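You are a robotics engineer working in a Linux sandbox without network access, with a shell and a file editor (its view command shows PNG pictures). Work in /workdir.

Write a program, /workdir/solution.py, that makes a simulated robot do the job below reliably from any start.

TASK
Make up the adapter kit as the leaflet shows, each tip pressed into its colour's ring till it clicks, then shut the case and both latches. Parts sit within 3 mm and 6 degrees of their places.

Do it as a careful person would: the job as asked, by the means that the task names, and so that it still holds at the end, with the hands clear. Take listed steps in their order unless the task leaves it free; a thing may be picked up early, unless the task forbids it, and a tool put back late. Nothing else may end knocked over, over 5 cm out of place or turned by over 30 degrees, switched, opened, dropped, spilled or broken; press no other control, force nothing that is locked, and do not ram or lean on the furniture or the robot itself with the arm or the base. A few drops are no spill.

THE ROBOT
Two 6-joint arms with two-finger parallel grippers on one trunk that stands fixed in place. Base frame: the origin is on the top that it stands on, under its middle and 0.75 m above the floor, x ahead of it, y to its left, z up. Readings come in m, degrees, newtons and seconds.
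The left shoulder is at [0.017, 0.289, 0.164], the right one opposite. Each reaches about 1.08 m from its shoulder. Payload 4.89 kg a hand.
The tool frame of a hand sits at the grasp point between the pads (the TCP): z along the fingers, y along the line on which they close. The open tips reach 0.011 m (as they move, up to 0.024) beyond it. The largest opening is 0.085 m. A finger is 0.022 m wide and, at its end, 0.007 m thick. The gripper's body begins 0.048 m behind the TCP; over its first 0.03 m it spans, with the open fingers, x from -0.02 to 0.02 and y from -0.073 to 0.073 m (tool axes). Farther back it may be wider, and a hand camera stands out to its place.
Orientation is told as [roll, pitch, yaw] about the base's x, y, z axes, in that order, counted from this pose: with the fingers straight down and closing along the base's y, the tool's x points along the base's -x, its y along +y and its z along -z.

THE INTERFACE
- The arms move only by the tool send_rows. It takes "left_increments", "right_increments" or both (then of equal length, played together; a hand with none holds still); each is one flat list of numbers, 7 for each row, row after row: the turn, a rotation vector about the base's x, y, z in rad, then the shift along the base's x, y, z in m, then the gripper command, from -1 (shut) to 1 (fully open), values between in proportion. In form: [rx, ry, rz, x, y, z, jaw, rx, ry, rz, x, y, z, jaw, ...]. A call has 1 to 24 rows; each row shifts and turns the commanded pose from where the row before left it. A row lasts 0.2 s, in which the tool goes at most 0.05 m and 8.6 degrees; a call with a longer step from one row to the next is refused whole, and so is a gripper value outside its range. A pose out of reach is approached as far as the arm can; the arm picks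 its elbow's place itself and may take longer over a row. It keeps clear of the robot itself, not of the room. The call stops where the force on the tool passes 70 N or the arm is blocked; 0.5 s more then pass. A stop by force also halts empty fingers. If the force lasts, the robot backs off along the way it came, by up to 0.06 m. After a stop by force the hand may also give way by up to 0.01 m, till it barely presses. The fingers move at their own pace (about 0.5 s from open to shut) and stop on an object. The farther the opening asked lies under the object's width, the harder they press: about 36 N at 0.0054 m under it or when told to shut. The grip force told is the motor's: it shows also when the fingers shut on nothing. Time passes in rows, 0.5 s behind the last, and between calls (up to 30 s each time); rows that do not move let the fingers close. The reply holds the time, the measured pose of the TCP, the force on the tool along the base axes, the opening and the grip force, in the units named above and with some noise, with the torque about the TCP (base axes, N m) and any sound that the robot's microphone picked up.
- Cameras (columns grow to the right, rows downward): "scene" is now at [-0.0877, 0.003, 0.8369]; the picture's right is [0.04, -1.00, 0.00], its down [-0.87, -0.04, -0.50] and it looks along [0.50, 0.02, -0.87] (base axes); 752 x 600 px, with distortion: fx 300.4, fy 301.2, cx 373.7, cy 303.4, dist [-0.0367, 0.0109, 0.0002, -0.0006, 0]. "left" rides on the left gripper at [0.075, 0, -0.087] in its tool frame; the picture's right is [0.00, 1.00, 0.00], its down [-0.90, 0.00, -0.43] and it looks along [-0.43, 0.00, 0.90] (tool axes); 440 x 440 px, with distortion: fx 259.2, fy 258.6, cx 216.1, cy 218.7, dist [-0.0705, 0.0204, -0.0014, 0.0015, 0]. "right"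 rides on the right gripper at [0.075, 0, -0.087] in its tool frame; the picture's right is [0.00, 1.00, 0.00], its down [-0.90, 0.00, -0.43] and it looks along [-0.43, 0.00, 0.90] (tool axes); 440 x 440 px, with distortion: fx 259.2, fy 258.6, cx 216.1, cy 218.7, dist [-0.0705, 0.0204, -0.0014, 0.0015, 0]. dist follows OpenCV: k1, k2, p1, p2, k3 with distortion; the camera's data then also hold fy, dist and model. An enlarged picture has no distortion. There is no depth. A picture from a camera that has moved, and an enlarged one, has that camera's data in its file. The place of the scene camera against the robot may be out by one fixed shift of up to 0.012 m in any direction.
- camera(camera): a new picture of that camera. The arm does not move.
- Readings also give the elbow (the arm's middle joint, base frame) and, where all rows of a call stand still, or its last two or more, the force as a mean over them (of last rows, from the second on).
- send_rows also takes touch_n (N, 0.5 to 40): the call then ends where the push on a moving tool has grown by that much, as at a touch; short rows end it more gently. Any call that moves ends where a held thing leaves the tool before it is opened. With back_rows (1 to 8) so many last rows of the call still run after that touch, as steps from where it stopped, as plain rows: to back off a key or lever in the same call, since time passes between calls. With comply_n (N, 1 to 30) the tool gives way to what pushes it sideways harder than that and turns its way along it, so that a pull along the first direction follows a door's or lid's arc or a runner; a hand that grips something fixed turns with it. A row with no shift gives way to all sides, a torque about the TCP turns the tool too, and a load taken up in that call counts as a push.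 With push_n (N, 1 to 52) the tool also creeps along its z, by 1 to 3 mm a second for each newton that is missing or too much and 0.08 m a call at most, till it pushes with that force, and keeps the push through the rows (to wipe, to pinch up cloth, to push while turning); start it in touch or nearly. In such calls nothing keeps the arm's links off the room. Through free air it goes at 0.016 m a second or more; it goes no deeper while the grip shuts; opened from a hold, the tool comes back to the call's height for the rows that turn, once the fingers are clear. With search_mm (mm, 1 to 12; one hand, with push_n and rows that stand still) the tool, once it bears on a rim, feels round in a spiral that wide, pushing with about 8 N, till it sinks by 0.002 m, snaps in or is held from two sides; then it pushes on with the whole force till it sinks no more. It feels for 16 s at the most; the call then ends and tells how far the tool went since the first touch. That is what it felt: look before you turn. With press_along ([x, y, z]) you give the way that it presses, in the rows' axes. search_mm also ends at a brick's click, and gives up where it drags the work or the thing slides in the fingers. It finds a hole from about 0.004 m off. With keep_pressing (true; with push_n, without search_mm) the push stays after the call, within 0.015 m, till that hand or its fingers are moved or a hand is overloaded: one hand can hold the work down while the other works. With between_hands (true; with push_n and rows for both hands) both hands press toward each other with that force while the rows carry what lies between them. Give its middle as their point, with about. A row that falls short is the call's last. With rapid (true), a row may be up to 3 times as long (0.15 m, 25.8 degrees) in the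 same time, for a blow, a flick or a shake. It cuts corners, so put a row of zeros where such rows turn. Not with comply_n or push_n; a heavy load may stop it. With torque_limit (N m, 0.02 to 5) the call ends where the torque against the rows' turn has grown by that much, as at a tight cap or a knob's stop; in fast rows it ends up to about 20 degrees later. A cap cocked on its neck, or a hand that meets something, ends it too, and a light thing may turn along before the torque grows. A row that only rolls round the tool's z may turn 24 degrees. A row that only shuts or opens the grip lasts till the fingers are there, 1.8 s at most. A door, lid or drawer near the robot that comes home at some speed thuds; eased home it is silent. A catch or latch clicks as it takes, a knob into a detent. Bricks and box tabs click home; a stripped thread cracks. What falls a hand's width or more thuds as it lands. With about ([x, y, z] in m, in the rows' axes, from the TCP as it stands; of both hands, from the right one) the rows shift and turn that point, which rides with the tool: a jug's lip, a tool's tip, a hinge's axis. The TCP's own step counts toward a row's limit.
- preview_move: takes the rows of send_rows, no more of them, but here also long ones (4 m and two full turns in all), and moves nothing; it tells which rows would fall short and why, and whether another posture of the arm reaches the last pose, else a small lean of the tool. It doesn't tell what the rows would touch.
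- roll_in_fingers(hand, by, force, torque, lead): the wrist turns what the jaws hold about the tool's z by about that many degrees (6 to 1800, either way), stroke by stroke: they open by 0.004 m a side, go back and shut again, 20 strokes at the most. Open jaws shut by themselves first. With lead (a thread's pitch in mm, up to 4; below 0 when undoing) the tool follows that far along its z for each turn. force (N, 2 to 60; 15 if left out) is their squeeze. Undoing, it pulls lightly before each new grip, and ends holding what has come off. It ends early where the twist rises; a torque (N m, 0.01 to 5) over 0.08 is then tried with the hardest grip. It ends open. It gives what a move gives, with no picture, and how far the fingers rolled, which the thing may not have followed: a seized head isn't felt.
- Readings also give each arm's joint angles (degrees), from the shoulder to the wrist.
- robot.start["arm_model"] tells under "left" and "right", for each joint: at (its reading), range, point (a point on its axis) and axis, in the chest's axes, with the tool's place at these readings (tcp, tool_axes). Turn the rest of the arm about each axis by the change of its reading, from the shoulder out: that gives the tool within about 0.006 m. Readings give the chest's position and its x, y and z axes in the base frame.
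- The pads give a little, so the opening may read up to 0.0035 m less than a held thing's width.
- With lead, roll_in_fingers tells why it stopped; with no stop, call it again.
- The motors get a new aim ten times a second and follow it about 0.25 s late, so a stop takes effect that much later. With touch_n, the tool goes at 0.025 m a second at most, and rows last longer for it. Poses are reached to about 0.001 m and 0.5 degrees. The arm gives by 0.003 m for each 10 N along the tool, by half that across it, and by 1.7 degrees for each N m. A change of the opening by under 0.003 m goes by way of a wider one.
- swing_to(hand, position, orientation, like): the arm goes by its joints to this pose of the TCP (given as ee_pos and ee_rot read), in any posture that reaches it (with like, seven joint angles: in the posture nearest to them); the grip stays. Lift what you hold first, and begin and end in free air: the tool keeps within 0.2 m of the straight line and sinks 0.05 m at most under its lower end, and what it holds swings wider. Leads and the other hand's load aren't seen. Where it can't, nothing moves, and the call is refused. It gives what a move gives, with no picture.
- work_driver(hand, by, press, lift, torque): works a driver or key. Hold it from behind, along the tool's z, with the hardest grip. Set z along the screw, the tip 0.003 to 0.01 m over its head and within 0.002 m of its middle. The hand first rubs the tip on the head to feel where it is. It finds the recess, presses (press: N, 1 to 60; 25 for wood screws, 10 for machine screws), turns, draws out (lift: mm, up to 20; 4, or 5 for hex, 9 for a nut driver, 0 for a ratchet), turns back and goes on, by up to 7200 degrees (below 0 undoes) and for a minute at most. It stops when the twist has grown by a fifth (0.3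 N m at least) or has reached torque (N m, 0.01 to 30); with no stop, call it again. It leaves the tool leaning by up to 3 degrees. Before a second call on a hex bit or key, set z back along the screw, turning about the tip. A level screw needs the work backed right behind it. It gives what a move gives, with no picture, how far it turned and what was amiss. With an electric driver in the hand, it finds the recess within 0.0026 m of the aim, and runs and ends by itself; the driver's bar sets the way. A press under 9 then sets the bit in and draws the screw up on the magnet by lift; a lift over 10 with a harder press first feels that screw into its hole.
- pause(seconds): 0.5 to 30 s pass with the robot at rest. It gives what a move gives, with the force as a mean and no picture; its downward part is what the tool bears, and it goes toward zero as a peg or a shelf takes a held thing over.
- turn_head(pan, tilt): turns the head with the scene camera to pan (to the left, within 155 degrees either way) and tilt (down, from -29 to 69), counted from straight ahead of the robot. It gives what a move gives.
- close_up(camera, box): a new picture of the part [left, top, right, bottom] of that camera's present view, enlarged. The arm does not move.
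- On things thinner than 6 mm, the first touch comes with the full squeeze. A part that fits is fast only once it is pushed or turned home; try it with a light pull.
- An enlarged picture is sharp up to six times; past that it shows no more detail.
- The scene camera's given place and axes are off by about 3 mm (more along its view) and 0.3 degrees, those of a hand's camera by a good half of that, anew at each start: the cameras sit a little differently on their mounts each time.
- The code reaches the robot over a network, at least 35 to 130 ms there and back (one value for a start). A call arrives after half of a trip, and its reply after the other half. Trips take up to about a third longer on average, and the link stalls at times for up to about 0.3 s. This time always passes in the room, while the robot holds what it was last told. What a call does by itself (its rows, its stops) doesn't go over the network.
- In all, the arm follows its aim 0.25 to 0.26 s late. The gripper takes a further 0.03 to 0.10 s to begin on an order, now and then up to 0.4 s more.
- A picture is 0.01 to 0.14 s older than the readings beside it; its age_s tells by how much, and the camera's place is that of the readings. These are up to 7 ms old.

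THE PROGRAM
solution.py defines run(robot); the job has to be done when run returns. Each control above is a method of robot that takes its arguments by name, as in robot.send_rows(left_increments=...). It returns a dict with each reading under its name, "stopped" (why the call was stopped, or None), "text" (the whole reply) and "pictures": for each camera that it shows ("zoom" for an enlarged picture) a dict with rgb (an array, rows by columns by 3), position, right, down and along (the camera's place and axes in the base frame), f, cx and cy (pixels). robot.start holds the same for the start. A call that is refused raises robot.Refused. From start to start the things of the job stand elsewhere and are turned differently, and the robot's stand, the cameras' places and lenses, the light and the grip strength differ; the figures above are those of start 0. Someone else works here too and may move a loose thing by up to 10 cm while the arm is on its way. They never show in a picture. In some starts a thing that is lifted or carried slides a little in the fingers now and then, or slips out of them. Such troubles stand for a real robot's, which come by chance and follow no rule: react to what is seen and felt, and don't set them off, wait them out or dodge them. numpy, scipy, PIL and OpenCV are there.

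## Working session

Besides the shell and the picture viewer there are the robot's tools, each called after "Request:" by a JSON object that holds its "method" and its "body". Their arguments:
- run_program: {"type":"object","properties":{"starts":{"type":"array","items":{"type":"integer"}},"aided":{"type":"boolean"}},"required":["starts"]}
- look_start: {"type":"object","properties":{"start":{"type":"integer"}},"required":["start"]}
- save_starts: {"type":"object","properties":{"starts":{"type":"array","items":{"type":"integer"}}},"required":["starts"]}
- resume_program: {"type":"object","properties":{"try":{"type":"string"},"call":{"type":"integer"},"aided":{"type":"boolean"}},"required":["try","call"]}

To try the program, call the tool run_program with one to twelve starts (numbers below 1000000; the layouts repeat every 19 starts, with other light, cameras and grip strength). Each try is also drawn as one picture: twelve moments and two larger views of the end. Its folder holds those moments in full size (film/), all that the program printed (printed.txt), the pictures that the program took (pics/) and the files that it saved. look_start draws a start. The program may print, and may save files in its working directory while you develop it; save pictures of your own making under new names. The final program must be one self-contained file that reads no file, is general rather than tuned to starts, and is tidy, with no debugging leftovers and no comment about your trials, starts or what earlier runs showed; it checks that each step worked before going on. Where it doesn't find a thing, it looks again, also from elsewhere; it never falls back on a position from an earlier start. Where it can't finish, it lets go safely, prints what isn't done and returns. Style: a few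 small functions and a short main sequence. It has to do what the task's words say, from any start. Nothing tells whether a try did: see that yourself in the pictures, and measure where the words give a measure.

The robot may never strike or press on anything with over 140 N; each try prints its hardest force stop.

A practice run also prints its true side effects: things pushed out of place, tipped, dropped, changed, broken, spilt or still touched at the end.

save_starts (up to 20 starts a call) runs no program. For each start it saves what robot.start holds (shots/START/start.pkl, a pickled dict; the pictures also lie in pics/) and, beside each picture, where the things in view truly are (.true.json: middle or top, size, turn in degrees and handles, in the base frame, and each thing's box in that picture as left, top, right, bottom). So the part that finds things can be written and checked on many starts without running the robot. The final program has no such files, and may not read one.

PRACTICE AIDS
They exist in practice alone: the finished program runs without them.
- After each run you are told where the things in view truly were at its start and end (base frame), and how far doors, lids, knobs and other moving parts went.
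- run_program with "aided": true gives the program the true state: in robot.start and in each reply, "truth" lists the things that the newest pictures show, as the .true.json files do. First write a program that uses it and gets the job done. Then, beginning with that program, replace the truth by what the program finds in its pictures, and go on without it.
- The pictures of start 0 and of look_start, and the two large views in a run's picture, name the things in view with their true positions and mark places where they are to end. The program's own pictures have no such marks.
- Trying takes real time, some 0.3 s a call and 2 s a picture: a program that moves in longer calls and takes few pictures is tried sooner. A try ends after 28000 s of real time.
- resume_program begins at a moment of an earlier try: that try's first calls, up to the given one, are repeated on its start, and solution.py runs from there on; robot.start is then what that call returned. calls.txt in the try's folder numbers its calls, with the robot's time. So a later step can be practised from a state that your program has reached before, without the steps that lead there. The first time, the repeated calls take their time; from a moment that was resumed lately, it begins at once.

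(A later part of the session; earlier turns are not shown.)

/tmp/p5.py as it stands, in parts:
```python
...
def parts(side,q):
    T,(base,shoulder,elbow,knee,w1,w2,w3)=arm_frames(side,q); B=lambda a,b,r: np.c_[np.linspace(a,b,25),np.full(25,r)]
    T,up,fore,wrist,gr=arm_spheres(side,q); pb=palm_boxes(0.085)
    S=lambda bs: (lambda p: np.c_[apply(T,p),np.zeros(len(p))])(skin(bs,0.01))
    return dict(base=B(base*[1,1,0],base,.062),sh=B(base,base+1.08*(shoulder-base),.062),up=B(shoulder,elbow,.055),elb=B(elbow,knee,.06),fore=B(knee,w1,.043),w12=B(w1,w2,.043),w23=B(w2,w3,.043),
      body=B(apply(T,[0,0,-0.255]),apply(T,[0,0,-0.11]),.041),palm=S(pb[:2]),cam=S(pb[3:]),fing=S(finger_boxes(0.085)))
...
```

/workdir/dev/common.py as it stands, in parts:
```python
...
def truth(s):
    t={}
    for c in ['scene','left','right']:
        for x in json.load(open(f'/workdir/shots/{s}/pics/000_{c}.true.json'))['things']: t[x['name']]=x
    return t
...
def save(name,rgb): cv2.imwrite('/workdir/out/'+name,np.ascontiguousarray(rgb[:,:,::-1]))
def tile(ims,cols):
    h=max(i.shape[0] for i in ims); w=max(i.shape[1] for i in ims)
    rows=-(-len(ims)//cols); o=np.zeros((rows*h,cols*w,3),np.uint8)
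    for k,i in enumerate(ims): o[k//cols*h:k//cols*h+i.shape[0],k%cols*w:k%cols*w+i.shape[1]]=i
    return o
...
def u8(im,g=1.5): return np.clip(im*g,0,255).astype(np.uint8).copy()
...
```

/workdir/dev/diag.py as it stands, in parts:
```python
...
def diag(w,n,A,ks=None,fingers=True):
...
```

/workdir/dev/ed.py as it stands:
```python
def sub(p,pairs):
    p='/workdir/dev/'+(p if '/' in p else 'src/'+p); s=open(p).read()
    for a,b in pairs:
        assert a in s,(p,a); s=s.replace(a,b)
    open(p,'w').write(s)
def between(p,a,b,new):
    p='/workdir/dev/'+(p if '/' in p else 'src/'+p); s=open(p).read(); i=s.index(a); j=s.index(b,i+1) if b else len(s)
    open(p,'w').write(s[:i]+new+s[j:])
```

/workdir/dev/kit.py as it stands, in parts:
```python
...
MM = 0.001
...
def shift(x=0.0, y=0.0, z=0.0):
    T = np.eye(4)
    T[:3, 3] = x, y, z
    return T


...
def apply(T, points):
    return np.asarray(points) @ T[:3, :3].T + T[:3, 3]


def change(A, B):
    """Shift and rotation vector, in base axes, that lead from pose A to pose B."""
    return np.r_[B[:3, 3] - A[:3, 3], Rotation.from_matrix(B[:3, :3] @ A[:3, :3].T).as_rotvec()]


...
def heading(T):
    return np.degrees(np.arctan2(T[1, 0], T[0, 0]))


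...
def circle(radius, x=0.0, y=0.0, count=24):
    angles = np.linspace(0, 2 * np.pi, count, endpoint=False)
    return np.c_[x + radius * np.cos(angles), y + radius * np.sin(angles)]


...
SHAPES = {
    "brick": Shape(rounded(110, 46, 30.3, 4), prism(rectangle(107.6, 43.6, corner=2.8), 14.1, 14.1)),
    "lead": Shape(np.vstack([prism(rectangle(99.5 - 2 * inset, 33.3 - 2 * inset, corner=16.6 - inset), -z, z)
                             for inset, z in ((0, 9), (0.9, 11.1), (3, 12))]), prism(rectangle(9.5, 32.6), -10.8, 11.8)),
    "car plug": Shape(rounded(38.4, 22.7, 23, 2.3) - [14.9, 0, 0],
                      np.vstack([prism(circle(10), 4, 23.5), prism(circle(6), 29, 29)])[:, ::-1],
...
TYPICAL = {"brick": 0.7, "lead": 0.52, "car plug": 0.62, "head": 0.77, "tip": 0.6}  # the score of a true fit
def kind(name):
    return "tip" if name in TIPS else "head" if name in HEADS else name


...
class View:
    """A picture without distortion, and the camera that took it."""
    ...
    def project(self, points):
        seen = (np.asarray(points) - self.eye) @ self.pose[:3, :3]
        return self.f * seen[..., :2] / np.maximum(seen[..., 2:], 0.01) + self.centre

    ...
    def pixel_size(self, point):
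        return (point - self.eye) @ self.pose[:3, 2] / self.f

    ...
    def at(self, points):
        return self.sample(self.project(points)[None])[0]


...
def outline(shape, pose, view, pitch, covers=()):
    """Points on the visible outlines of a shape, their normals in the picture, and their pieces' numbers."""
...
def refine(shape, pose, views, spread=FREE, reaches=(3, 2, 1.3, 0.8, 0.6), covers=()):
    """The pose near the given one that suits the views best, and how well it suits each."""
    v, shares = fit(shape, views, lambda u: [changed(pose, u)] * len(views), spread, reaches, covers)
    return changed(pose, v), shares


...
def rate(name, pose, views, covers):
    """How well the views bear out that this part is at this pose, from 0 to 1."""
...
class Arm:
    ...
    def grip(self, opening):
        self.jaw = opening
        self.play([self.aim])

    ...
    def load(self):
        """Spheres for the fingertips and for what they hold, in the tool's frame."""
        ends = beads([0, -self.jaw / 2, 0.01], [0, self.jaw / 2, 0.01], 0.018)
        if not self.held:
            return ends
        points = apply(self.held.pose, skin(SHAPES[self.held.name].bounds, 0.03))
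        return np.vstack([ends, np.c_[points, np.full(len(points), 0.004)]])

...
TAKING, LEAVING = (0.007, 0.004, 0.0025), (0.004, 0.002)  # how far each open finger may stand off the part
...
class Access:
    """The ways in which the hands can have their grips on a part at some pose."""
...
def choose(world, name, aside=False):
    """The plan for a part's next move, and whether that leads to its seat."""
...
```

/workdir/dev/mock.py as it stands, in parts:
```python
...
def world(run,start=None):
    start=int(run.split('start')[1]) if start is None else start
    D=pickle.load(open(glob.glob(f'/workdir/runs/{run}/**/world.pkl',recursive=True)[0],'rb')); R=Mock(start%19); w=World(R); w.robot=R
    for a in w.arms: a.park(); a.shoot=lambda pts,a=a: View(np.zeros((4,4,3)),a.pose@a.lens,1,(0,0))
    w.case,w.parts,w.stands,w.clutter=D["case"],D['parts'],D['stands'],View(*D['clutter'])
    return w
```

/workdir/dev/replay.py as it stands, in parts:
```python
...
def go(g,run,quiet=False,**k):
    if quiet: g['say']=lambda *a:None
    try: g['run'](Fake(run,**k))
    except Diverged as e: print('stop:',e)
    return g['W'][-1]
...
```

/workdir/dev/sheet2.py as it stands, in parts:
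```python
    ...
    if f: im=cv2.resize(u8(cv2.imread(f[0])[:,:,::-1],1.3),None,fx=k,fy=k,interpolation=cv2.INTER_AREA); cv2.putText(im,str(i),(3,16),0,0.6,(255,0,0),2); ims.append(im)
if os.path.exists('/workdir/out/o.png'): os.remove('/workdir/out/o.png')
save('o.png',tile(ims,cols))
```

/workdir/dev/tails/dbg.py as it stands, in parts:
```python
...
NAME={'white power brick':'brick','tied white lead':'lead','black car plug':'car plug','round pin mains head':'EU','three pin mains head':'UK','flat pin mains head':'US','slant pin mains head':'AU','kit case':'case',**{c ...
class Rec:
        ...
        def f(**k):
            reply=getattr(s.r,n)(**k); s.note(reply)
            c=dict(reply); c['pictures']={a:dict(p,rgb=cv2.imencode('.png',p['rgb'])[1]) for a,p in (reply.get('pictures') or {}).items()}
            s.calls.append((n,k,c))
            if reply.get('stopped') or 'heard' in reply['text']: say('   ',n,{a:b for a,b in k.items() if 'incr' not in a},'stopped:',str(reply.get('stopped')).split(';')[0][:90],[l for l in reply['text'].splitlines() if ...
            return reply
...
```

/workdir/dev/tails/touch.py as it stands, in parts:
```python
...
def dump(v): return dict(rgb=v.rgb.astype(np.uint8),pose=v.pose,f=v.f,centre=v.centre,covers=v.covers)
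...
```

```bash
cd /workdir/dev; cat > gethand.py <<'EOF'
import sys,pickle,numpy as np,replay,cv2
from multiprocessing import Pool
cv2.setNumThreads(1)
def one(run):
    g=replay.load(run); out=[]; f=g['in_hand']
    def ih(arm,name,view):
        t=g['R'].truth.get(name); 
        out.append(dict(run=run,call=len(g['R'].calls),name=name,pose=arm.pose,held=arm.held.pose,width=arm.held.width,opening=arm.opening,truth=t,
           view=(np.uint8(view.rgb),view.pose,view.f,view.centre,view.covers,view.white),case=arm.world.case,parts=dict(arm.world.parts)))
        return f(arm,name,view)
    g['in_hand']=ih
    try: replay.go(g,run,quiet=True)
    except Exception as e: print(run,repr(e))
    return out
if __name__=='__main__':
    r=sum(Pool(2,maxtasksperchild=1).map(one,sys.argv[2:],1),[]); print(len(r)); pickle.dump(r,open(sys.argv[1],'wb'))
EOF
export OMP_NUM_THREADS=1; time python3 gethand.py hand27.pkl 027_start{0,1,3,4,5,6,8,10} 2>&1 | tail -20
```

```text
the lead has slipped out of the fingers
the UK has shifted in the fingers
the car plug has moved
the pink has shifted in the fingers
the fingers did not get hold of the white
real 170 cpu 168 calls 515 troubles 0
027_start5 IndexError('list index out of range')
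the fingers did not get hold of the pink
real 98 cpu 97 calls 415 troubles 0
027_start8 IndexError('list index out of range')
the red has shifted in the fingers
the red has slipped out of the fingers
there is no way to get at: red
there is no way to get at: red
there is no way to get at: red
there is no way to get at: red
a step of the leaflet cannot be finished
Not done: red, black, green, teal, blue, purple, lid, first latch, second latch
real 122 cpu 121 calls 295 troubles 0
135
real	7m37.430s
user	14m7.130s
sys	0m19.251s
```

```bash
cd /workdir/dev; cat common.py | head -60; cat > evalhand.py <<'EOF'
from common import *
from kit import *
D=pickle.load(open('hand27.pkl','rb'))
def draw(d,poses=()):
    v=View(*d['view']); im=np.ascontiguousarray(d['view'][0]).copy(); held=d['pose']@d['held']
    c=v.project(held[:3,3]); r=0.035/v.pixel_size(held[:3,3]); k=300/(2*r)
    M=np.array([[k,0,150-k*c[0]],[0,k,150-k*c[1]]]); im=cv2.warpAffine(im,M,(300,300),flags=cv2.INTER_CUBIC)
    for p,col in zip([held,*poses],[(255,0,0),(0,255,0)]):
        pts,_,_=outline(SHAPES[d['name']],p,v,0.001)
        for q in v.project(apply(p,pts)): cv2.circle(im,tuple(int(x) for x in M@np.r_[q,1]),1,col,-1)
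    cv2.putText(im,f"{d['run'][9:]} {d['call']} {d['name']}",(2,12),0,0.45,(255,255,0),1)
    return im
def truth_off(d):
    pts=SHAPES[d['name']].points; c=apply(d['pose']@d['held'],(pts.min(0)+pts.max(0))/2)
    return (np.array(d['truth']['centre'])-c)*1000
if __name__=='__main__':
    sel=[]
    for i,d in enumerate(D):
        v=View(*d['view']); s=rate(d['name'],d['pose']@d['held'],[v],[])/TYPICAL[kind(d['name'])]; o=truth_off(d)
        if s<0.36 or np.abs(o).max()>1.8: print(i,d['run'],d['call'],d['name'],round(s,2),o.round(1),d['truth']['tilt'],d['view'][0].shape,round(v.pixel_size((d['pose']@d['held'])[:3,3])*1000,2)); sel.append(d)
    ims=[draw(d) for d in sel[:20]]
    while len(ims)%5: ims.append(ims[0]*0)
    cv2.imwrite('/workdir/out/o.png',np.vstack([np.hstack(ims[i:i+5]) for i in range(0,len(ims),5)])[...,::-1])
EOF
rm -f /workdir/out/o.png; python3 evalhand.py
```

```text
import numpy as np, cv2, pickle, json, glob, os
def load_start(s):
    return pickle.load(open(f'/workdir/shots/{s}/start.pkl','rb'))
def truth(s):
    t={}
    for c in ['scene','left','right']:
        for x in json.load(open(f'/workdir/shots/{s}/pics/000_{c}.true.json'))['things']: t[x['name']]=x
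    return t
def load_pic(path):
    p=json.load(open(path.replace('.png','.json')))
    for k in ['position','right','down','along','dist']:
        if k in p: p[k]=np.array(p[k])
    p['rgb']=cv2.imread(path)[:,:,::-1].copy()
    return p
def project(p,P):
    P=np.asarray(P,float)-p['position']
    z=P@p['along']; x=P@p['right']/z; y=P@p['down']/z
    if p.get('dist') is not None:
        k1,k2,p1,p2,k3=p['dist']; r2=x*x+y*y; g=1+k1*r2+k2*r2*r2+k3*r2**3
        x,y=x*g+2*p1*x*y+p2*(r2+2*x*x), y*g+p1*(r2+2*y*y)+2*p2*x*y
    return np.stack([p['f']*x+p['cx'],p.get('fy',p['f'])*y+p['cy']],-1)-0.5
def ortho(p,x0,x1,y0,y1,res,z=0):
    xs=np.arange(x1,x0,-res); ys=np.arange(y1,y0,-res)
    X,Y=np.meshgrid(xs,ys,indexing='ij')
    uv=project(p,np.stack([X,Y,np.full_like(X,z)],-1)).astype(np.float32)
    return cv2.remap(p['rgb'],uv[...,0],uv[...,1],cv2.INTER_CUBIC)
def save(name,rgb): cv2.imwrite('/workdir/out/'+name,np.ascontiguousarray(rgb[:,:,::-1]))
def tile(ims,cols):
    h=max(i.shape[0] for i in ims); w=max(i.shape[1] for i in ims)
    rows=-(-len(ims)//cols); o=np.zeros((rows*h,cols*w,3),np.uint8)
    for k,i in enumerate(ims): o[k//cols*h:k//cols*h+i.shape[0],k%cols*w:k%cols*w+i.shape[1]]=i
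    return o
from scipy.spatial.transform import Rotation as Rot
def fix(p,x):
    A=np.stack([p['right'],p['down'],p['along']],1); q=dict(p)
    q['position']=p['position']+A@x[:3]; B=A@Rot.from_rotvec(x[3:6]).as_matrix()
    q['right'],q['down'],q['along']=B.T; return q
def runpic(r,i): return load_pic(glob.glob(f'/workdir/runs/{r:03d}_*/pics/{i:03d}_*.png')[0])
def plane(p,o,ex,ey,x0,x1,y0,y1,res,gain=1.5,grid=10,lines=True):
    "view on plane o+X ex+Y ey (mm) with a grid"
    xs=np.arange(x0,x1,res); ys=np.arange(y1,y0,-res); X,Y=np.meshgrid(xs,ys)
    P=np.array(o)+X[...,None]*np.array(ex)/1000+Y[...,None]*np.array(ey)/1000
    uv=project(p,P).astype(np.float32)
    im=cv2.remap(p['rgb'],uv[...,0],uv[...,1],cv2.INTER_CUBIC)
    if not grid: return im
    im=np.clip(im*gain,0,255).astype(np.uint8).copy()
    for k in range(int(np.ceil(x0/grid))*grid,int(x1),grid):
        u=int(round((k-x0)/res)); im[::(6 if lines else 9999),u:u+1]=(255,0,0); cv2.putText(im,str(k),(u-8,10),0,0.35,(255,255,0),1)
    for k in range(int(np.ceil(y0/grid))*grid,int(y1),grid):
        v=int(round((y1-k)/res)); im[v:v+1,::(6 if lines else 9999)]=(255,0,0); cv2.putText(im,str(k),(1,v+4),0,0.35,(255,255,0),1)
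    return im
def data(s):
    import kit
    f=sorted(glob.glob(f'/workdir/runs/*_start{s}/**/data.pkl',recursive=True))[-1]
    D=pickle.load(open(f,'rb')); out={'truth':D.pop('truth')}; S=load_start(s)
    off={a:np.array(S['pictures'][a]['position'])-S[a+'_ee_pos']-Rot.from_euler('xyz',S[a+'_ee_rot'],degrees=True).apply([-0.075,0,0.0872]) for a in('left','right')}
    for k,vs in D.items():
        out[k]=[]
        for v in vs:
            w=kit.View(v['rgb'],v['pose'],v['f'],v['centre'],v['covers']); w.side=v.get('side'); out[k].append(w)
2 027_start0 143 UK 0.25 [-0.3 -0.4 -0. ] 0 (440, 440, 3) 0.56
6 027_start0 206 AU 0.33 [ 0.4 -0.4 -3.3] 0 (440, 440, 3) 0.4
9 027_start0 246 red 0.3 [ 0.2 -0.7 -0.9] 1 (440, 440, 3) 0.51
11 027_start0 275 yellow 0.3 [ 0.1 -0.6  0. ] 0 (440, 440, 3) 0.34
15 027_start0 371 teal 0.29 [ 0.  -0.4  0. ] 0 (440, 440, 3) 0.31
17 027_start0 398 purple 0.28 [-0.1 -1.   0. ] 5 (440, 440, 3) 0.5
20 027_start1 149 UK 0.31 [ 0.1 -0.8 -0.5] 0 (440, 440, 3) 0.55
21 027_start1 169 EU 0.21 [-0.7  0.5 -0.2] 0 (440, 440, 3) 0.27
22 027_start1 208 US 0.15 [-0.2 -0.6  0.1] 0 (440, 440, 3) 0.52
25 027_start1 274 pink 0.26 [-0.6 -0.3  0.2] 0 (440, 440, 3) 0.47
27 027_start1 300 orange 0.35 [0.6 0.3 1.1] 0 (440, 440, 3) 0.33
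28 027_start1 314 yellow 0.25 [-0.1 -0.1  0.6] 0 (440, 440, 3) 0.51Traceback (most recent call last):
  File "/workdir/dev/evalhand.py", line 19, in <module>
    v=View(*d['view']); s=rate(d['name'],d['pose']@d['held'],[v],[])/TYPICAL[kind(d['name'])]; o=truth_off(d)
                                                                                                 ~~~~~~~~~^^^
  File "/workdir/dev/evalhand.py", line 15, in truth_off
    return (np.array(d['truth']['centre'])-c)*1000
                     ~~~~~~~~~~^^^^^^^^^^
TypeError: 'NoneType' object is not subscriptable
```

View /workdir/out/o.png

```text
The path /workdir/out/o.png does not exist. Please provide a valid path.
```

```bash
cd /workdir/dev; python3 - <<'EOF'
from ed import *
sub('./evalhand.py',[("def truth_off(d):\n","def truth_off(d):\n    if not d['truth']: d['truth']=dict(tilt=0,centre=None)\n    if d['truth']['centre'] is None: return np.zeros(3)\n")])
EOF
rm -f /workdir/out/o.png; python3 evalhand.py
```

```text
2 027_start0 143 UK 0.25 [-0.3 -0.4 -0. ] 0 (440, 440, 3) 0.56
6 027_start0 206 AU 0.33 [ 0.4 -0.4 -3.3] 0 (440, 440, 3) 0.4
9 027_start0 246 red 0.3 [ 0.2 -0.7 -0.9] 1 (440, 440, 3) 0.51
11 027_start0 275 yellow 0.3 [ 0.1 -0.6  0. ] 0 (440, 440, 3) 0.34
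15 027_start0 371 teal 0.29 [ 0.  -0.4  0. ] 0 (440, 440, 3) 0.31
17 027_start0 398 purple 0.28 [-0.1 -1.   0. ] 5 (440, 440, 3) 0.5
20 027_start1 149 UK 0.31 [ 0.1 -0.8 -0.5] 0 (440, 440, 3) 0.55
21 027_start1 169 EU 0.21 [-0.7  0.5 -0.2] 0 (440, 440, 3) 0.27
22 027_start1 208 US 0.15 [-0.2 -0.6  0.1] 0 (440, 440, 3) 0.52
25 027_start1 274 pink 0.26 [-0.6 -0.3  0.2] 0 (440, 440, 3) 0.47
27 027_start1 300 orange 0.35 [0.6 0.3 1.1] 0 (440, 440, 3) 0.33
28 027_start1 314 yellow 0.25 [-0.1 -0.1  0.6] 0 (440, 440, 3) 0.51
31 027_start1 378 green 0.24 [-0.   0.8 -0.4] 0 (440, 440, 3) 0.51
33 027_start1 406 blue 0.32 [-0.1  0.6  0.3] 1 (440, 440, 3) 0.51
34 027_start1 435 purple 0.31 [ 0.1 -0.  -0.7] 2 (440, 440, 3) 0.53
37 027_start3 141 UK 0.28 [-0.1 -0.3 -0. ] 0 (440, 440, 3) 0.56
42 027_start3 212 pink 0.24 [0.6 0.3 0.5] 1 (440, 440, 3) 0.47
45 027_start3 253 yellow 0.33 [-0.6 -0.1 -0.4] 1 (440, 440, 3) 0.5
46 027_start3 290 white 0.33 [ 0.1 -0.6 -0.6] 1 (440, 440, 3) 0.16
51 027_start3 363 purple 0.31 [ 0.5 -0.7  0.6] 3 (440, 440, 3) 0.43
56 027_start4 167 US 0.26 [-0.2 -0.1 -0.4] 1 (440, 440, 3) 0.57
60 027_start4 249 red 0.35 [-0.3 -0.8 -0.4] 1 (440, 440, 3) 0.38
68 027_start4 391 purple 0.35 [-0.3 -0.3 -0. ] 1 (440, 440, 3) 0.58
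71 027_start5 202 UK 0.18 [-1.2  1.3 -8.2] 1 (440, 440, 3) 0.37
76 027_start5 291 car plug 0.3 [-0.7 -0.  -2.2] 1 (440, 440, 3) 0.24
77 027_start5 304 pink 0.3 [ 0.1 -0.4  0.9] 0 (440, 440, 3) 0.46
78 027_start5 310 pink 0.15 [-0.1  0.2  6. ] 0 (440, 440, 3) 0.46
79 027_start5 331 pink 0.3 [-0.4  0.1  0.7] 0 (440, 440, 3) 0.46
81 027_start5 358 orange 0.23 [-0.3  0.2 -0.1] 0 (440, 440, 3) 0.33
82 027_start5 372 yellow 0.28 [0.2 0.9 0.7] 0 (440, 440, 3) 0.5
83 027_start5 428 white 0.29 [ 0.6  0.6 -1.1] 2 (440, 440, 3) 0.22
84 027_start5 442 black 0.13 [ 0.7 -0.3  0.7] 1 (440, 440, 3) 0.52
86 027_start5 471 teal 0.22 [-0.3  0.1 -0.3] 0 (440, 440, 3) 0.52
90 027_start6 126 brick 0.33 [-0.5 -0.8 -0.3] 0 (440, 440, 3) 0.49
91 027_start6 140 UK 0.28 [0.5 1.3 0.1] 0 (440, 440, 3) 0.57
96 027_start6 214 pink 0.24 [ 0.  -0.6  0.7] 1 (440, 440, 3) 0.45
99 027_start6 255 yellow 0.32 [-0.1 -0.8 -0.2] 1 (440, 440, 3) 0.51
100 027_start6 285 white 0.33 [-0.1  0.2 -0.8] 0 (440, 440, 3) 0.28
105 027_start6 373 purple 0.31 [-0.2 -0.5 -0. ] 1 (440, 440, 3) 0.57
106 027_start8 107 lead 0.32 [ 0.2 -0.4 -0.5] 0 (440, 440, 3) 0.56
109 027_start8 181 EU 0.21 [ 0.1 -1.5  0. ] 1 (440, 440, 3) 0.32
110 027_start8 194 US 0.18 [ 0.   0.5 -0.1] 0 (440, 440, 3) 0.46
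111 027_start8 209 AU 0.28 [ 0.6 -1.   0.1] 0 (440, 440, 3) 0.41
113 027_start8 250 pink 0.18 [-0.8  0.5 -0.7] 0 (440, 440, 3) 0.5
115 027_start8 277 orange 0.33 [-0.4  0.   0.2] 0 (440, 440, 3) 0.52
119 027_start8 334 green 0.3 [0.2 0.  0.6] 0 (440, 440, 3) 0.52
120 027_start8 347 teal 0.12 [ 0.6 -0.8  0.1] 0 (440, 440, 3) 0.53
121 027_start8 360 blue 0.32 [0.6 0.2 0.3] 0 (440, 440, 3) 0.51
131 027_start10 223 red 0.09 [  0.5  -2.2 -46.3] 15 (440, 440, 3) 0.37
```

View /workdir/out/o.png

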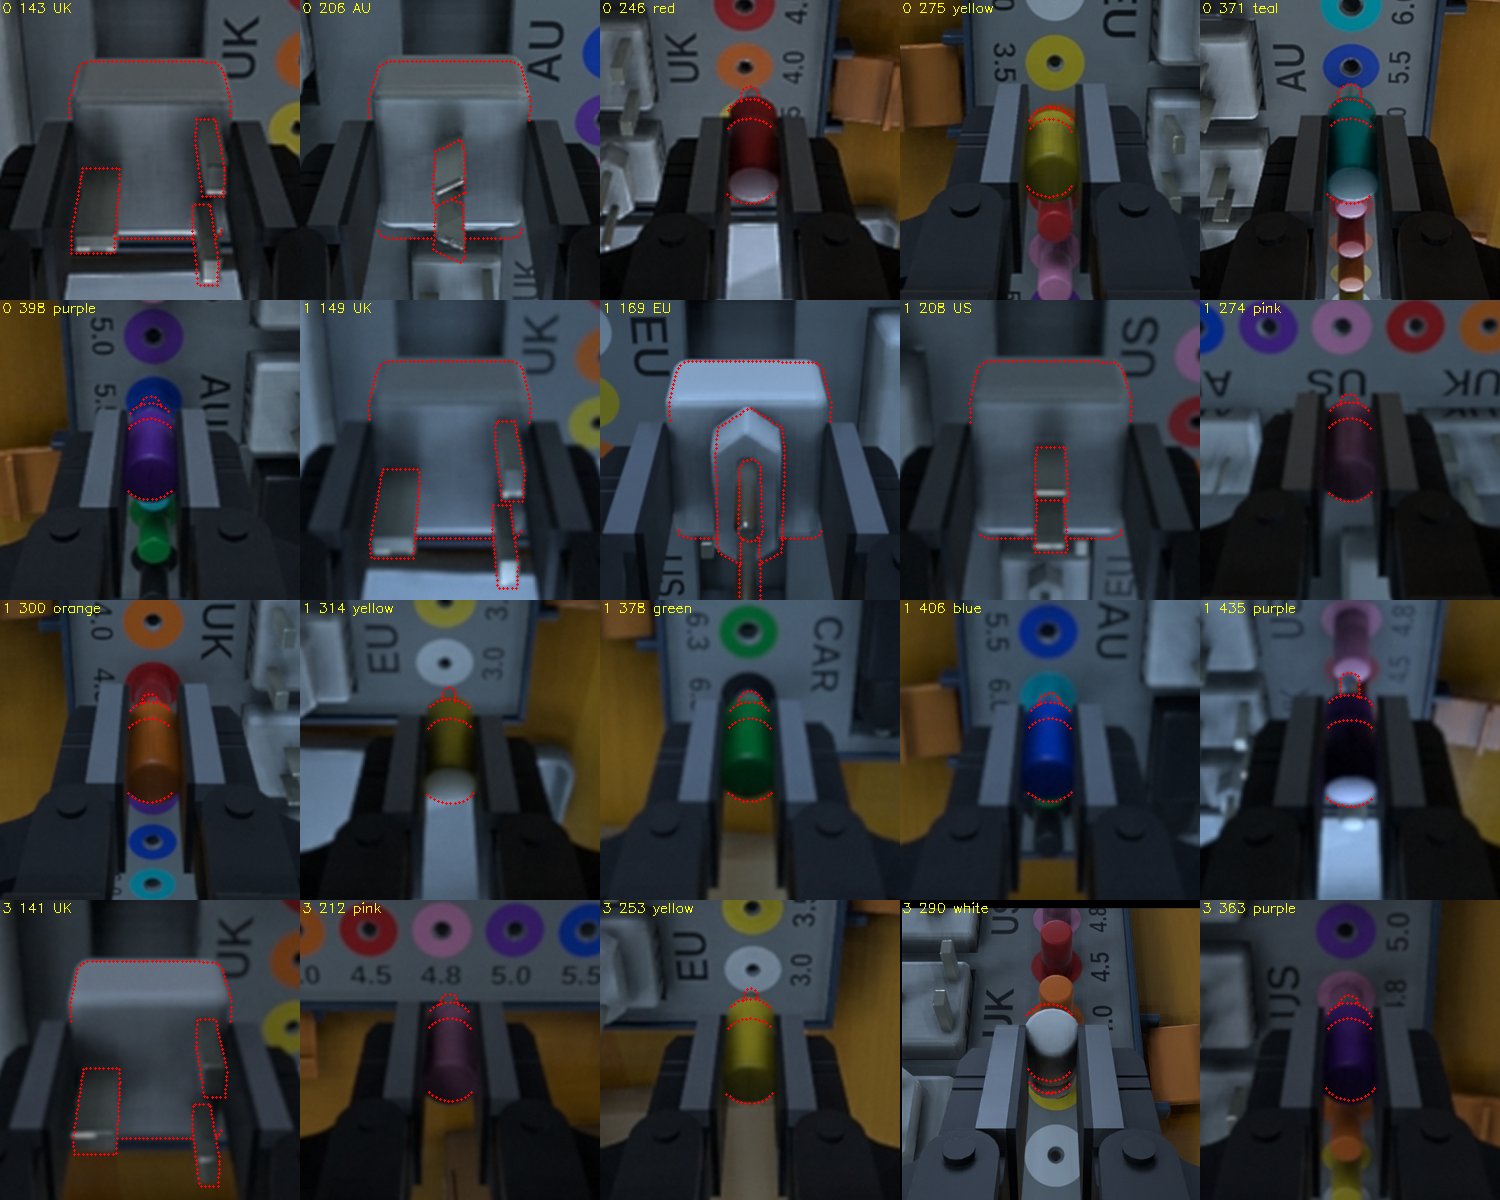

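```bash
cd /workdir/dev; cat > evalhand2.py <<'EOF'
from evalhand import *
SL=(0.0007, 0.0007, 0.002, 0.03, 0.03, 0.015)
def est(d,held):
    v=View(*d['view']); name=d['name']; res=[]
    for slide in (0,-3,-6,-9,3,6):
        p=refine(SHAPES[name],shift(z=slide*MM)@held,[v],SL,(2,1.3,0.8,0.6))[0]
        res.append((rate(name,p,[v],[])/TYPICAL[kind(name)],change(held,p)[2]*1000,p))
    return res
rng=np.random.default_rng(0)
bad=0; low=[]
for i,d in enumerate(D):
    held=d['pose']@d['held']; o=truth_off(d); r=est(d,held); b=max(r,key=lambda x:x[0])
    low.append(b[0])
    if abs(b[1]-o[2])>1.3 or b[0]<0.36 or abs(o[2])>1.8: print(i,d['run'],d['call'],d['name'],o.round(1),'|',' '.join(f'{x[1]:.1f}:{x[0]:.2f}' for x in r))
print(np.sort(low)[:12].round(2))
EOF
python3 evalhand2.py
```

```text
6 027_start0 206 AU [ 0.4 -0.4 -3.3] | -2.8:0.74 -3.3:0.73 -6.1:0.67 -6.5:0.66 2.8:0.30 5.4:0.32
11 027_start0 275 yellow [ 0.1 -0.6  0. ] | 1.4:0.61 -2.6:0.29 -5.9:0.37 -8.8:0.29 2.2:0.61 5.5:0.22
13 027_start0 344 black [ 0.4 -0.  -0.1] | -1.1:0.71 -2.7:0.80 -3.8:0.77 -8.9:0.38 3.3:0.57 4.3:0.53
15 027_start0 371 teal [ 0.  -0.4  0. ] | -0.7:0.63 -1.7:0.64 -6.5:0.21 -8.6:0.36 3.8:0.33 4.8:0.31
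24 027_start1 251 car plug [-0.2  0.3  0.2] | -1.5:0.79 -4.7:0.90 -5.5:0.91 -6.4:0.83 1.2:0.53 4.1:0.43
31 027_start1 378 green [-0.   0.8 -0.4] | -1.2:0.49 -1.8:0.50 -6.4:0.21 -8.3:0.20 3.6:0.17 5.9:0.14
32 027_start1 392 teal [0.3 0.1 0.4] | -0.3:0.58 -2.0:0.64 -6.4:0.20 -8.7:0.36 3.4:0.19 5.7:0.28
47 027_start3 305 black [-0.  -0.9  0.5] | -0.6:0.59 -1.6:0.61 -6.0:0.23 -8.3:0.43 3.2:0.25 5.8:0.23
55 027_start4 152 EU [0.3 0.3 0.5] | -1.0:0.67 -1.6:0.68 -4.5:0.39 -7.5:0.32 1.0:0.65 4.9:0.33
58 027_start4 220 car plug [-0.3 -0.4 -0.8] | -1.9:0.82 -3.1:0.86 -4.5:0.82 -8.4:0.63 3.7:0.56 4.8:0.56
71 027_start5 202 UK [-1.2  1.3 -8.2] | 2.3:0.37 -3.7:0.43 -5.7:0.48 -9.2:0.77 2.7:0.38 8.3:0.33
74 027_start5 251 US [0.4 0.2 0.4] | -0.9:0.76 -2.0:0.81 -2.9:0.77 -8.2:0.28 -0.0:0.79 5.7:0.37
76 027_start5 291 car plug [-0.7 -0.  -2.2] | -2.0:0.95 -2.3:0.97 -3.3:0.88 -8.0:0.39 1.8:0.42 5.8:0.19
77 027_start5 304 pink [ 0.1 -0.4  0.9] | 0.2:0.33 -2.3:0.21 -6.9:0.24 -8.3:0.25 0.9:0.32 6.2:0.09
78 027_start5 310 pink [-0.1  0.2  6. ] | -0.8:0.24 -2.4:0.31 -7.0:0.17 -8.6:0.17 5.2:0.34 5.9:0.40
79 027_start5 331 pink [-0.4  0.1  0.7] | -0.2:0.35 -1.2:0.28 -6.5:0.21 -8.8:0.30 2.6:0.13 6.3:0.09
81 027_start5 358 orange [-0.3  0.2 -0.1] | 0.9:0.58 -4.2:0.17 -6.4:0.38 -8.3:0.31 1.3:0.59 5.0:0.34
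85 027_start5 456 green [ 0.2 -0.1  0.9] | 0.4:0.57 -1.3:0.65 -7.1:0.47 -7.9:0.47 3.4:0.25 6.3:0.22
95 027_start6 200 car plug [-0.3 -0.5  0.2] | -1.2:0.91 -1.8:0.92 -4.3:0.56 -8.2:0.32 1.5:0.57 4.5:0.44
96 027_start6 214 pink [ 0.  -0.6  0.7] | 0.4:0.31 -3.3:0.17 -6.3:0.21 -9.2:0.20 1.2:0.28 6.5:0.17
100 027_start6 285 white [-0.1  0.2 -0.8] | -0.6:0.40 -1.9:0.35 -5.6:0.28 -9.7:0.19 2.0:0.41 5.7:0.24
112 027_start8 223 car plug [-0.2  0.7  0.4] | -0.4:0.74 -1.0:0.79 -5.1:0.37 -8.0:0.24 1.2:0.50 3.4:0.46
115 027_start8 277 orange [-0.4  0.   0.2] | -0.7:0.62 -1.6:0.65 -6.1:0.22 -8.7:0.44 1.6:0.28 6.6:0.32
120 027_start8 347 teal [ 0.6 -0.8  0.1] | 1.1:0.37 -3.7:0.31 -4.9:0.32 -9.3:0.19 3.0:0.41 4.9:0.26
129 027_start10 195 car plug [-0.1 -0.5  0.5] | -1.0:0.99 -1.7:0.96 -3.0:0.90 -7.6:0.69 1.6:0.66 4.5:0.48
131 027_start10 223 red [  0.5  -2.2 -46.3] | -0.1:0.10 -3.6:0.13 -5.9:0.09 -8.8:0.20 2.8:0.06 7.1:0.01
[0.2  0.31 0.33 0.35 0.37 0.38 0.4  0.41 0.41 0.41 0.42 0.44]
```

```bash
cd /workdir/dev
cat > getworld.py <<'EOF'
"getworld.py RUN UNTIL NAME: save the world of a run at a call as runs/off/NAME/world.pkl"
import sys,pickle,os,replay
run,until,name=sys.argv[1],int(sys.argv[2]),sys.argv[3]
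g=replay.load(run); w=replay.go(g,run,quiet=True,until=until); c=w.clutter
os.makedirs(f'/workdir/runs/off/{name}',exist_ok=True)
pickle.dump(dict(case=w.case,parts=w.parts,stands=w.stands,clutter=(c.rgb,c.pose,c.f,c.centre)),open(f'/workdir/runs/off/{name}/world.pkl','wb'))
EOF
export OMP_NUM_THREADS=1; (python3 getworld.py 027_start10 237 red10 & python3 getworld.py 027_start16 108 brick16; wait) 2>&1 | tail; cat sheet2.py; ls /workdir/runs/027_start10 /workdir/runs/027_start16; ls /workdir/runs/027_start10/film
```

```text
real 36 cpu 36 calls 108 troubles 0
stop: end of tape
the red has shifted in the fingers
the red has slipped out of the fingers
real 58 cpu 58 calls 237 troubles 0
stop: end of tape
import sys
from common import *
run=sys.argv[1]; idx=[int(a) for a in sys.argv[4:]]; cols=int(sys.argv[2]); k=float(sys.argv[3])
ims=[]
for i in idx:
    f=glob.glob(f'/workdir/runs/{run}/pics/{i:03d}_*.png')
    if f: im=cv2.resize(u8(cv2.imread(f[0])[:,:,::-1],1.3),None,fx=k,fy=k,interpolation=cv2.INTER_AREA); cv2.putText(im,str(i),(3,16),0,0.6,(255,0,0),2); ims.append(im)
if os.path.exists('/workdir/out/o.png'): os.remove('/workdir/out/o.png')
save('o.png',tile(ims,cols))
/workdir/runs/027_start10:
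calls.txt
film
film.png
log.txt
pics
printed.txt
solution.py
tape.pkl

/workdir/runs/027_start16:
calls.txt
film
film.png
log.txt
pics
printed.txt
solution.py
tape.pkl
00_0s.png
01_21s.png
02_48s.png
03_87s.png
04_121s.png
05_154s.png
06_197s.png
07_248s.png
08_314s.png
09_411s.png
10_512s.png
11_630s.png
```

```bash
cd /workdir/dev; ls /workdir/runs/027_start10/pics/*.png | wc -l; grep -n "close_up\|camera" /workdir/runs/027_start10/calls.txt | awk '{print NR": "$0}' | sed -n 95,112p | cut -c1-120;  grep -n "close_up\|camera" /workdir/runs/027_start16/calls.txt | wc -l; grep -n "brick" /workdir/runs/027_start16/log.txt | cut -c1-200 | head
```

```text
98
95: 294:294 595.0 s close_up
52
5:  32   51 recognise ((brick),(_,_),[420.8 432.0 17.0 y90 t0],..) -> ((0.696,brick,[422.9 433.2 15.1 y88 t0],..),0.696) 
6:  32   51     found brick 0.7 truth-belief [0.1, -0.2, -0.1] tilt 0/0 yaw -92.0/88
7:  32   51 inspect (_,brick,[420.8 432.0 17.0 y90 t0]) -> (0.696,brick,[422.9 433.2 15.1 y88 t0],..) 
73: 110  234 choose (_,brick) -> (None,False) 8s
74: 110  234 choose (_,brick) -> (None,False) 9s
75: 110  234 choose (_,brick) -> (None,False) 8s
76: 110  234 choose (_,brick) -> (None,False) 9s
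77: 110  234 choose (_,brick) -> (None,False) 8s
78: 110  234 choose (_,brick) -> (None,False) 9s
79: 110  234 choose (_,brick) -> (None,False) 8s
```

```bash
cd /workdir/dev; grep "close_up\|camera" /workdir/runs/027_start10/calls.txt | awk '{printf "%d:%s ",NR+2,$1}' | tr ' ' '\n' | grep -E ":23[2-7]|:22[3-9]"; python3 - <<'EOF'
from common import *
import replay
def pic(run,k):
    st,calls=pickle.load(open(f'/workdir/runs/{run}/tape.pkl','rb')); return [cv2.imdecode(list(calls[i-1][2]['pictures'].values())[0]['rgb'],1) for i in k if calls[i-1][2]['pictures']]
a=pic('027_start10',[234,236]); b=pic('027_start16',[30,32])
s=cv2.imread('/workdir/shots/16/pics/000_scene.png')[:,:,::-1]
ims=[cv2.resize(u8(x,1.3),(500,500)) for x in a+b]+[cv2.resize(s[100:400,50:350],(500,500),interpolation=cv2.INTER_CUBIC)]
os.path.exists('/workdir/out/o.png') and os.remove('/workdir/out/o.png'); save('o.png',tile(ims,3))
EOF
```

```text
77:223
78:227
79:228
80:229
83:232
84:234
85:236
```

View /workdir/out/o.png

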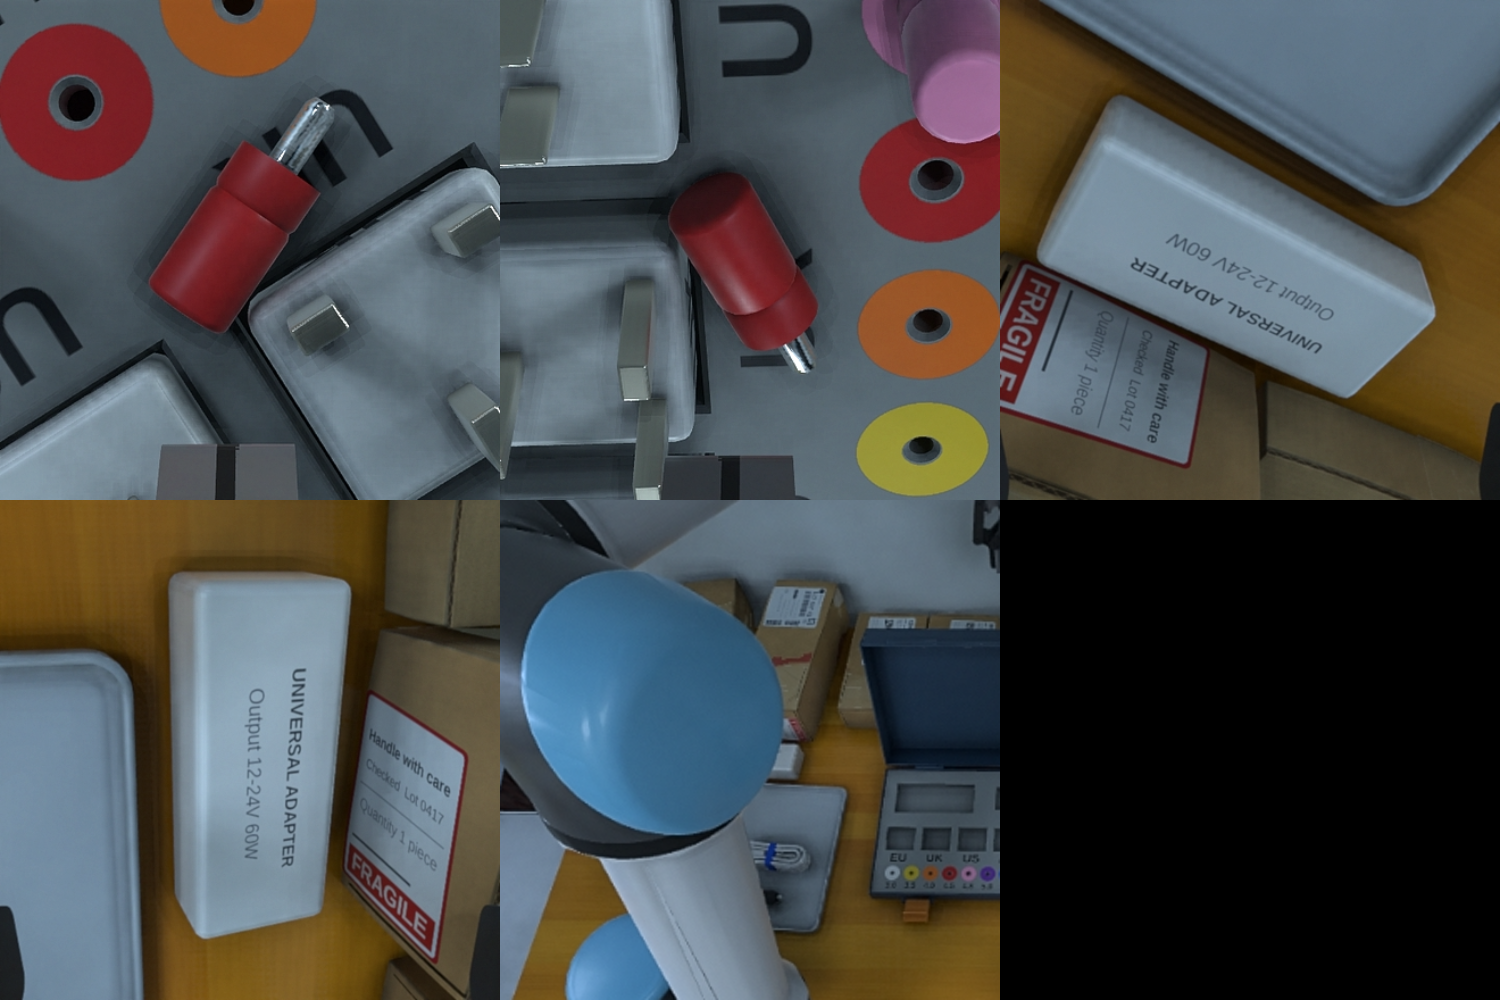

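```bash
cd /workdir/dev; export OMP_NUM_THREADS=1; cat > t1.py <<'EOF'
from diag import *
w=world('off/brick16',16); n='brick'
print(np.round(w.parts[n][:3,3]*1000),heading(w.parts[n]))
for y in np.arange(0.34,0.54,0.02): print(round(y,2),[int(w.clutter.at(np.array([[x,y,0.]]))[0,0]*1000) for x in np.arange(0.44,0.52,0.01)])
for dar in (0,0.012,0.02,0.03):
    w.daring=dar; A=Access(w,n,w.parts[n],TAKING); print(dar); diag(w,n,A); p,s=choose(w,n); print(p.arm and (p.cost,s,p.grip.cost,p.pick.cost))
EOF
python3 t1.py; ls /workdir/runs/off
```

```text
[423. 433.  15.] 87.87359097205065
0.34 [43, 36, 31, 28, 25, 19, 12, 7, 7]
0.36 [31, 22, 15, 8, 7, 7, 7, 3, 3]
0.38 [29, 19, 9, -4, -14, -16, -16, -17, -20]
0.4 [31, 22, 13, 2, -10, -20, -30, -37, -40]
0.42 [33, 23, 13, 2, -10, -20, -30, -40, -50]
0.44 [33, 23, 13, 2, -10, -20, -30, -40, -50]
0.46 [33, 23, 13, 2, -10, -18, -27, -37, -47]
0.48 [37, 27, 17, 7, -6, -16, -26, -36, -46]
0.5 [35, 25, 16, 7, -6, -16, -26, -36, -46]
0.52 [34, 25, 16, 7, -6, -16, -26, -36, -46]
0
   left 2304 ik 2180 fingers 0 []
   right 2304 ik 952 fingers 0 []
None
0.012
   left 2304 ik 2180 fingers 0 []
   right 2304 ik 952 fingers 0 []
None
0.02
   left 2304 ik 2180 fingers 8 [(-28, 'boxes', 60)]
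   right 2304 ik 952 fingers 8 [(-52, 'boxes', 60)]
None
0.03
   left 2304 ik 2180 fingers 1144 [(27, 'boxes', 30), (26, 'clutter', 30), (24, 'clutter', 20), (24, 'clutter', 10), (23, 'clutter', 0)]
   right 2304 ik 952 fingers 456 [(15, 'boxes', 0), (-2, 'boxes', 10), (-30, 'boxes', 20), (-51, 'boxes', 60), (-53, 'boxes', 45)]
(np.float64(3.230451548250759), True, np.float64(0.49019203282858237), np.float64(1.6759575241611875))
0
1
10
11
12
13
14
15
16
17
18
2
3
4
5
6
7
8
9
brick16
red10
```

```bash
cd /workdir/dev; python3 - <<'EOF'
from common import *
import replay,kit
from kit import *
g=replay.load('027_start16'); w=replay.go(g,'027_start16',quiet=True,until=33)
v=w.scene; im=u8(v.rgb,1.3).copy()
c=cv2.resize(w.clutter.rgb[...,0],None,fx=6,fy=6)[:im.shape[0],:im.shape[1]]
im[:c.shape[0],:c.shape[1]][abs(c)<0.0012]=(255,0,0)
for x in np.arange(0.38,0.56,0.02):
    p=v.project([x,0.56,0]); cv2.putText(im,str(int(x*1000)),(0,int(p[1])+4),0,0.4,(255,255,0),1); im[int(p[1]),:600:8]=(255,255,0)
os.path.exists('/workdir/out/o.png') and os.remove('/workdir/out/o.png'); save('o.png',cv2.resize(im[:520,:620],None,fx=1.8,fy=1.8))
print(v.eye)
EOF
```

```text
real 9 cpu 11 calls 33 troubles 0
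stop: end of tape
[-0.08937983  0.01238854  0.82946536]
```

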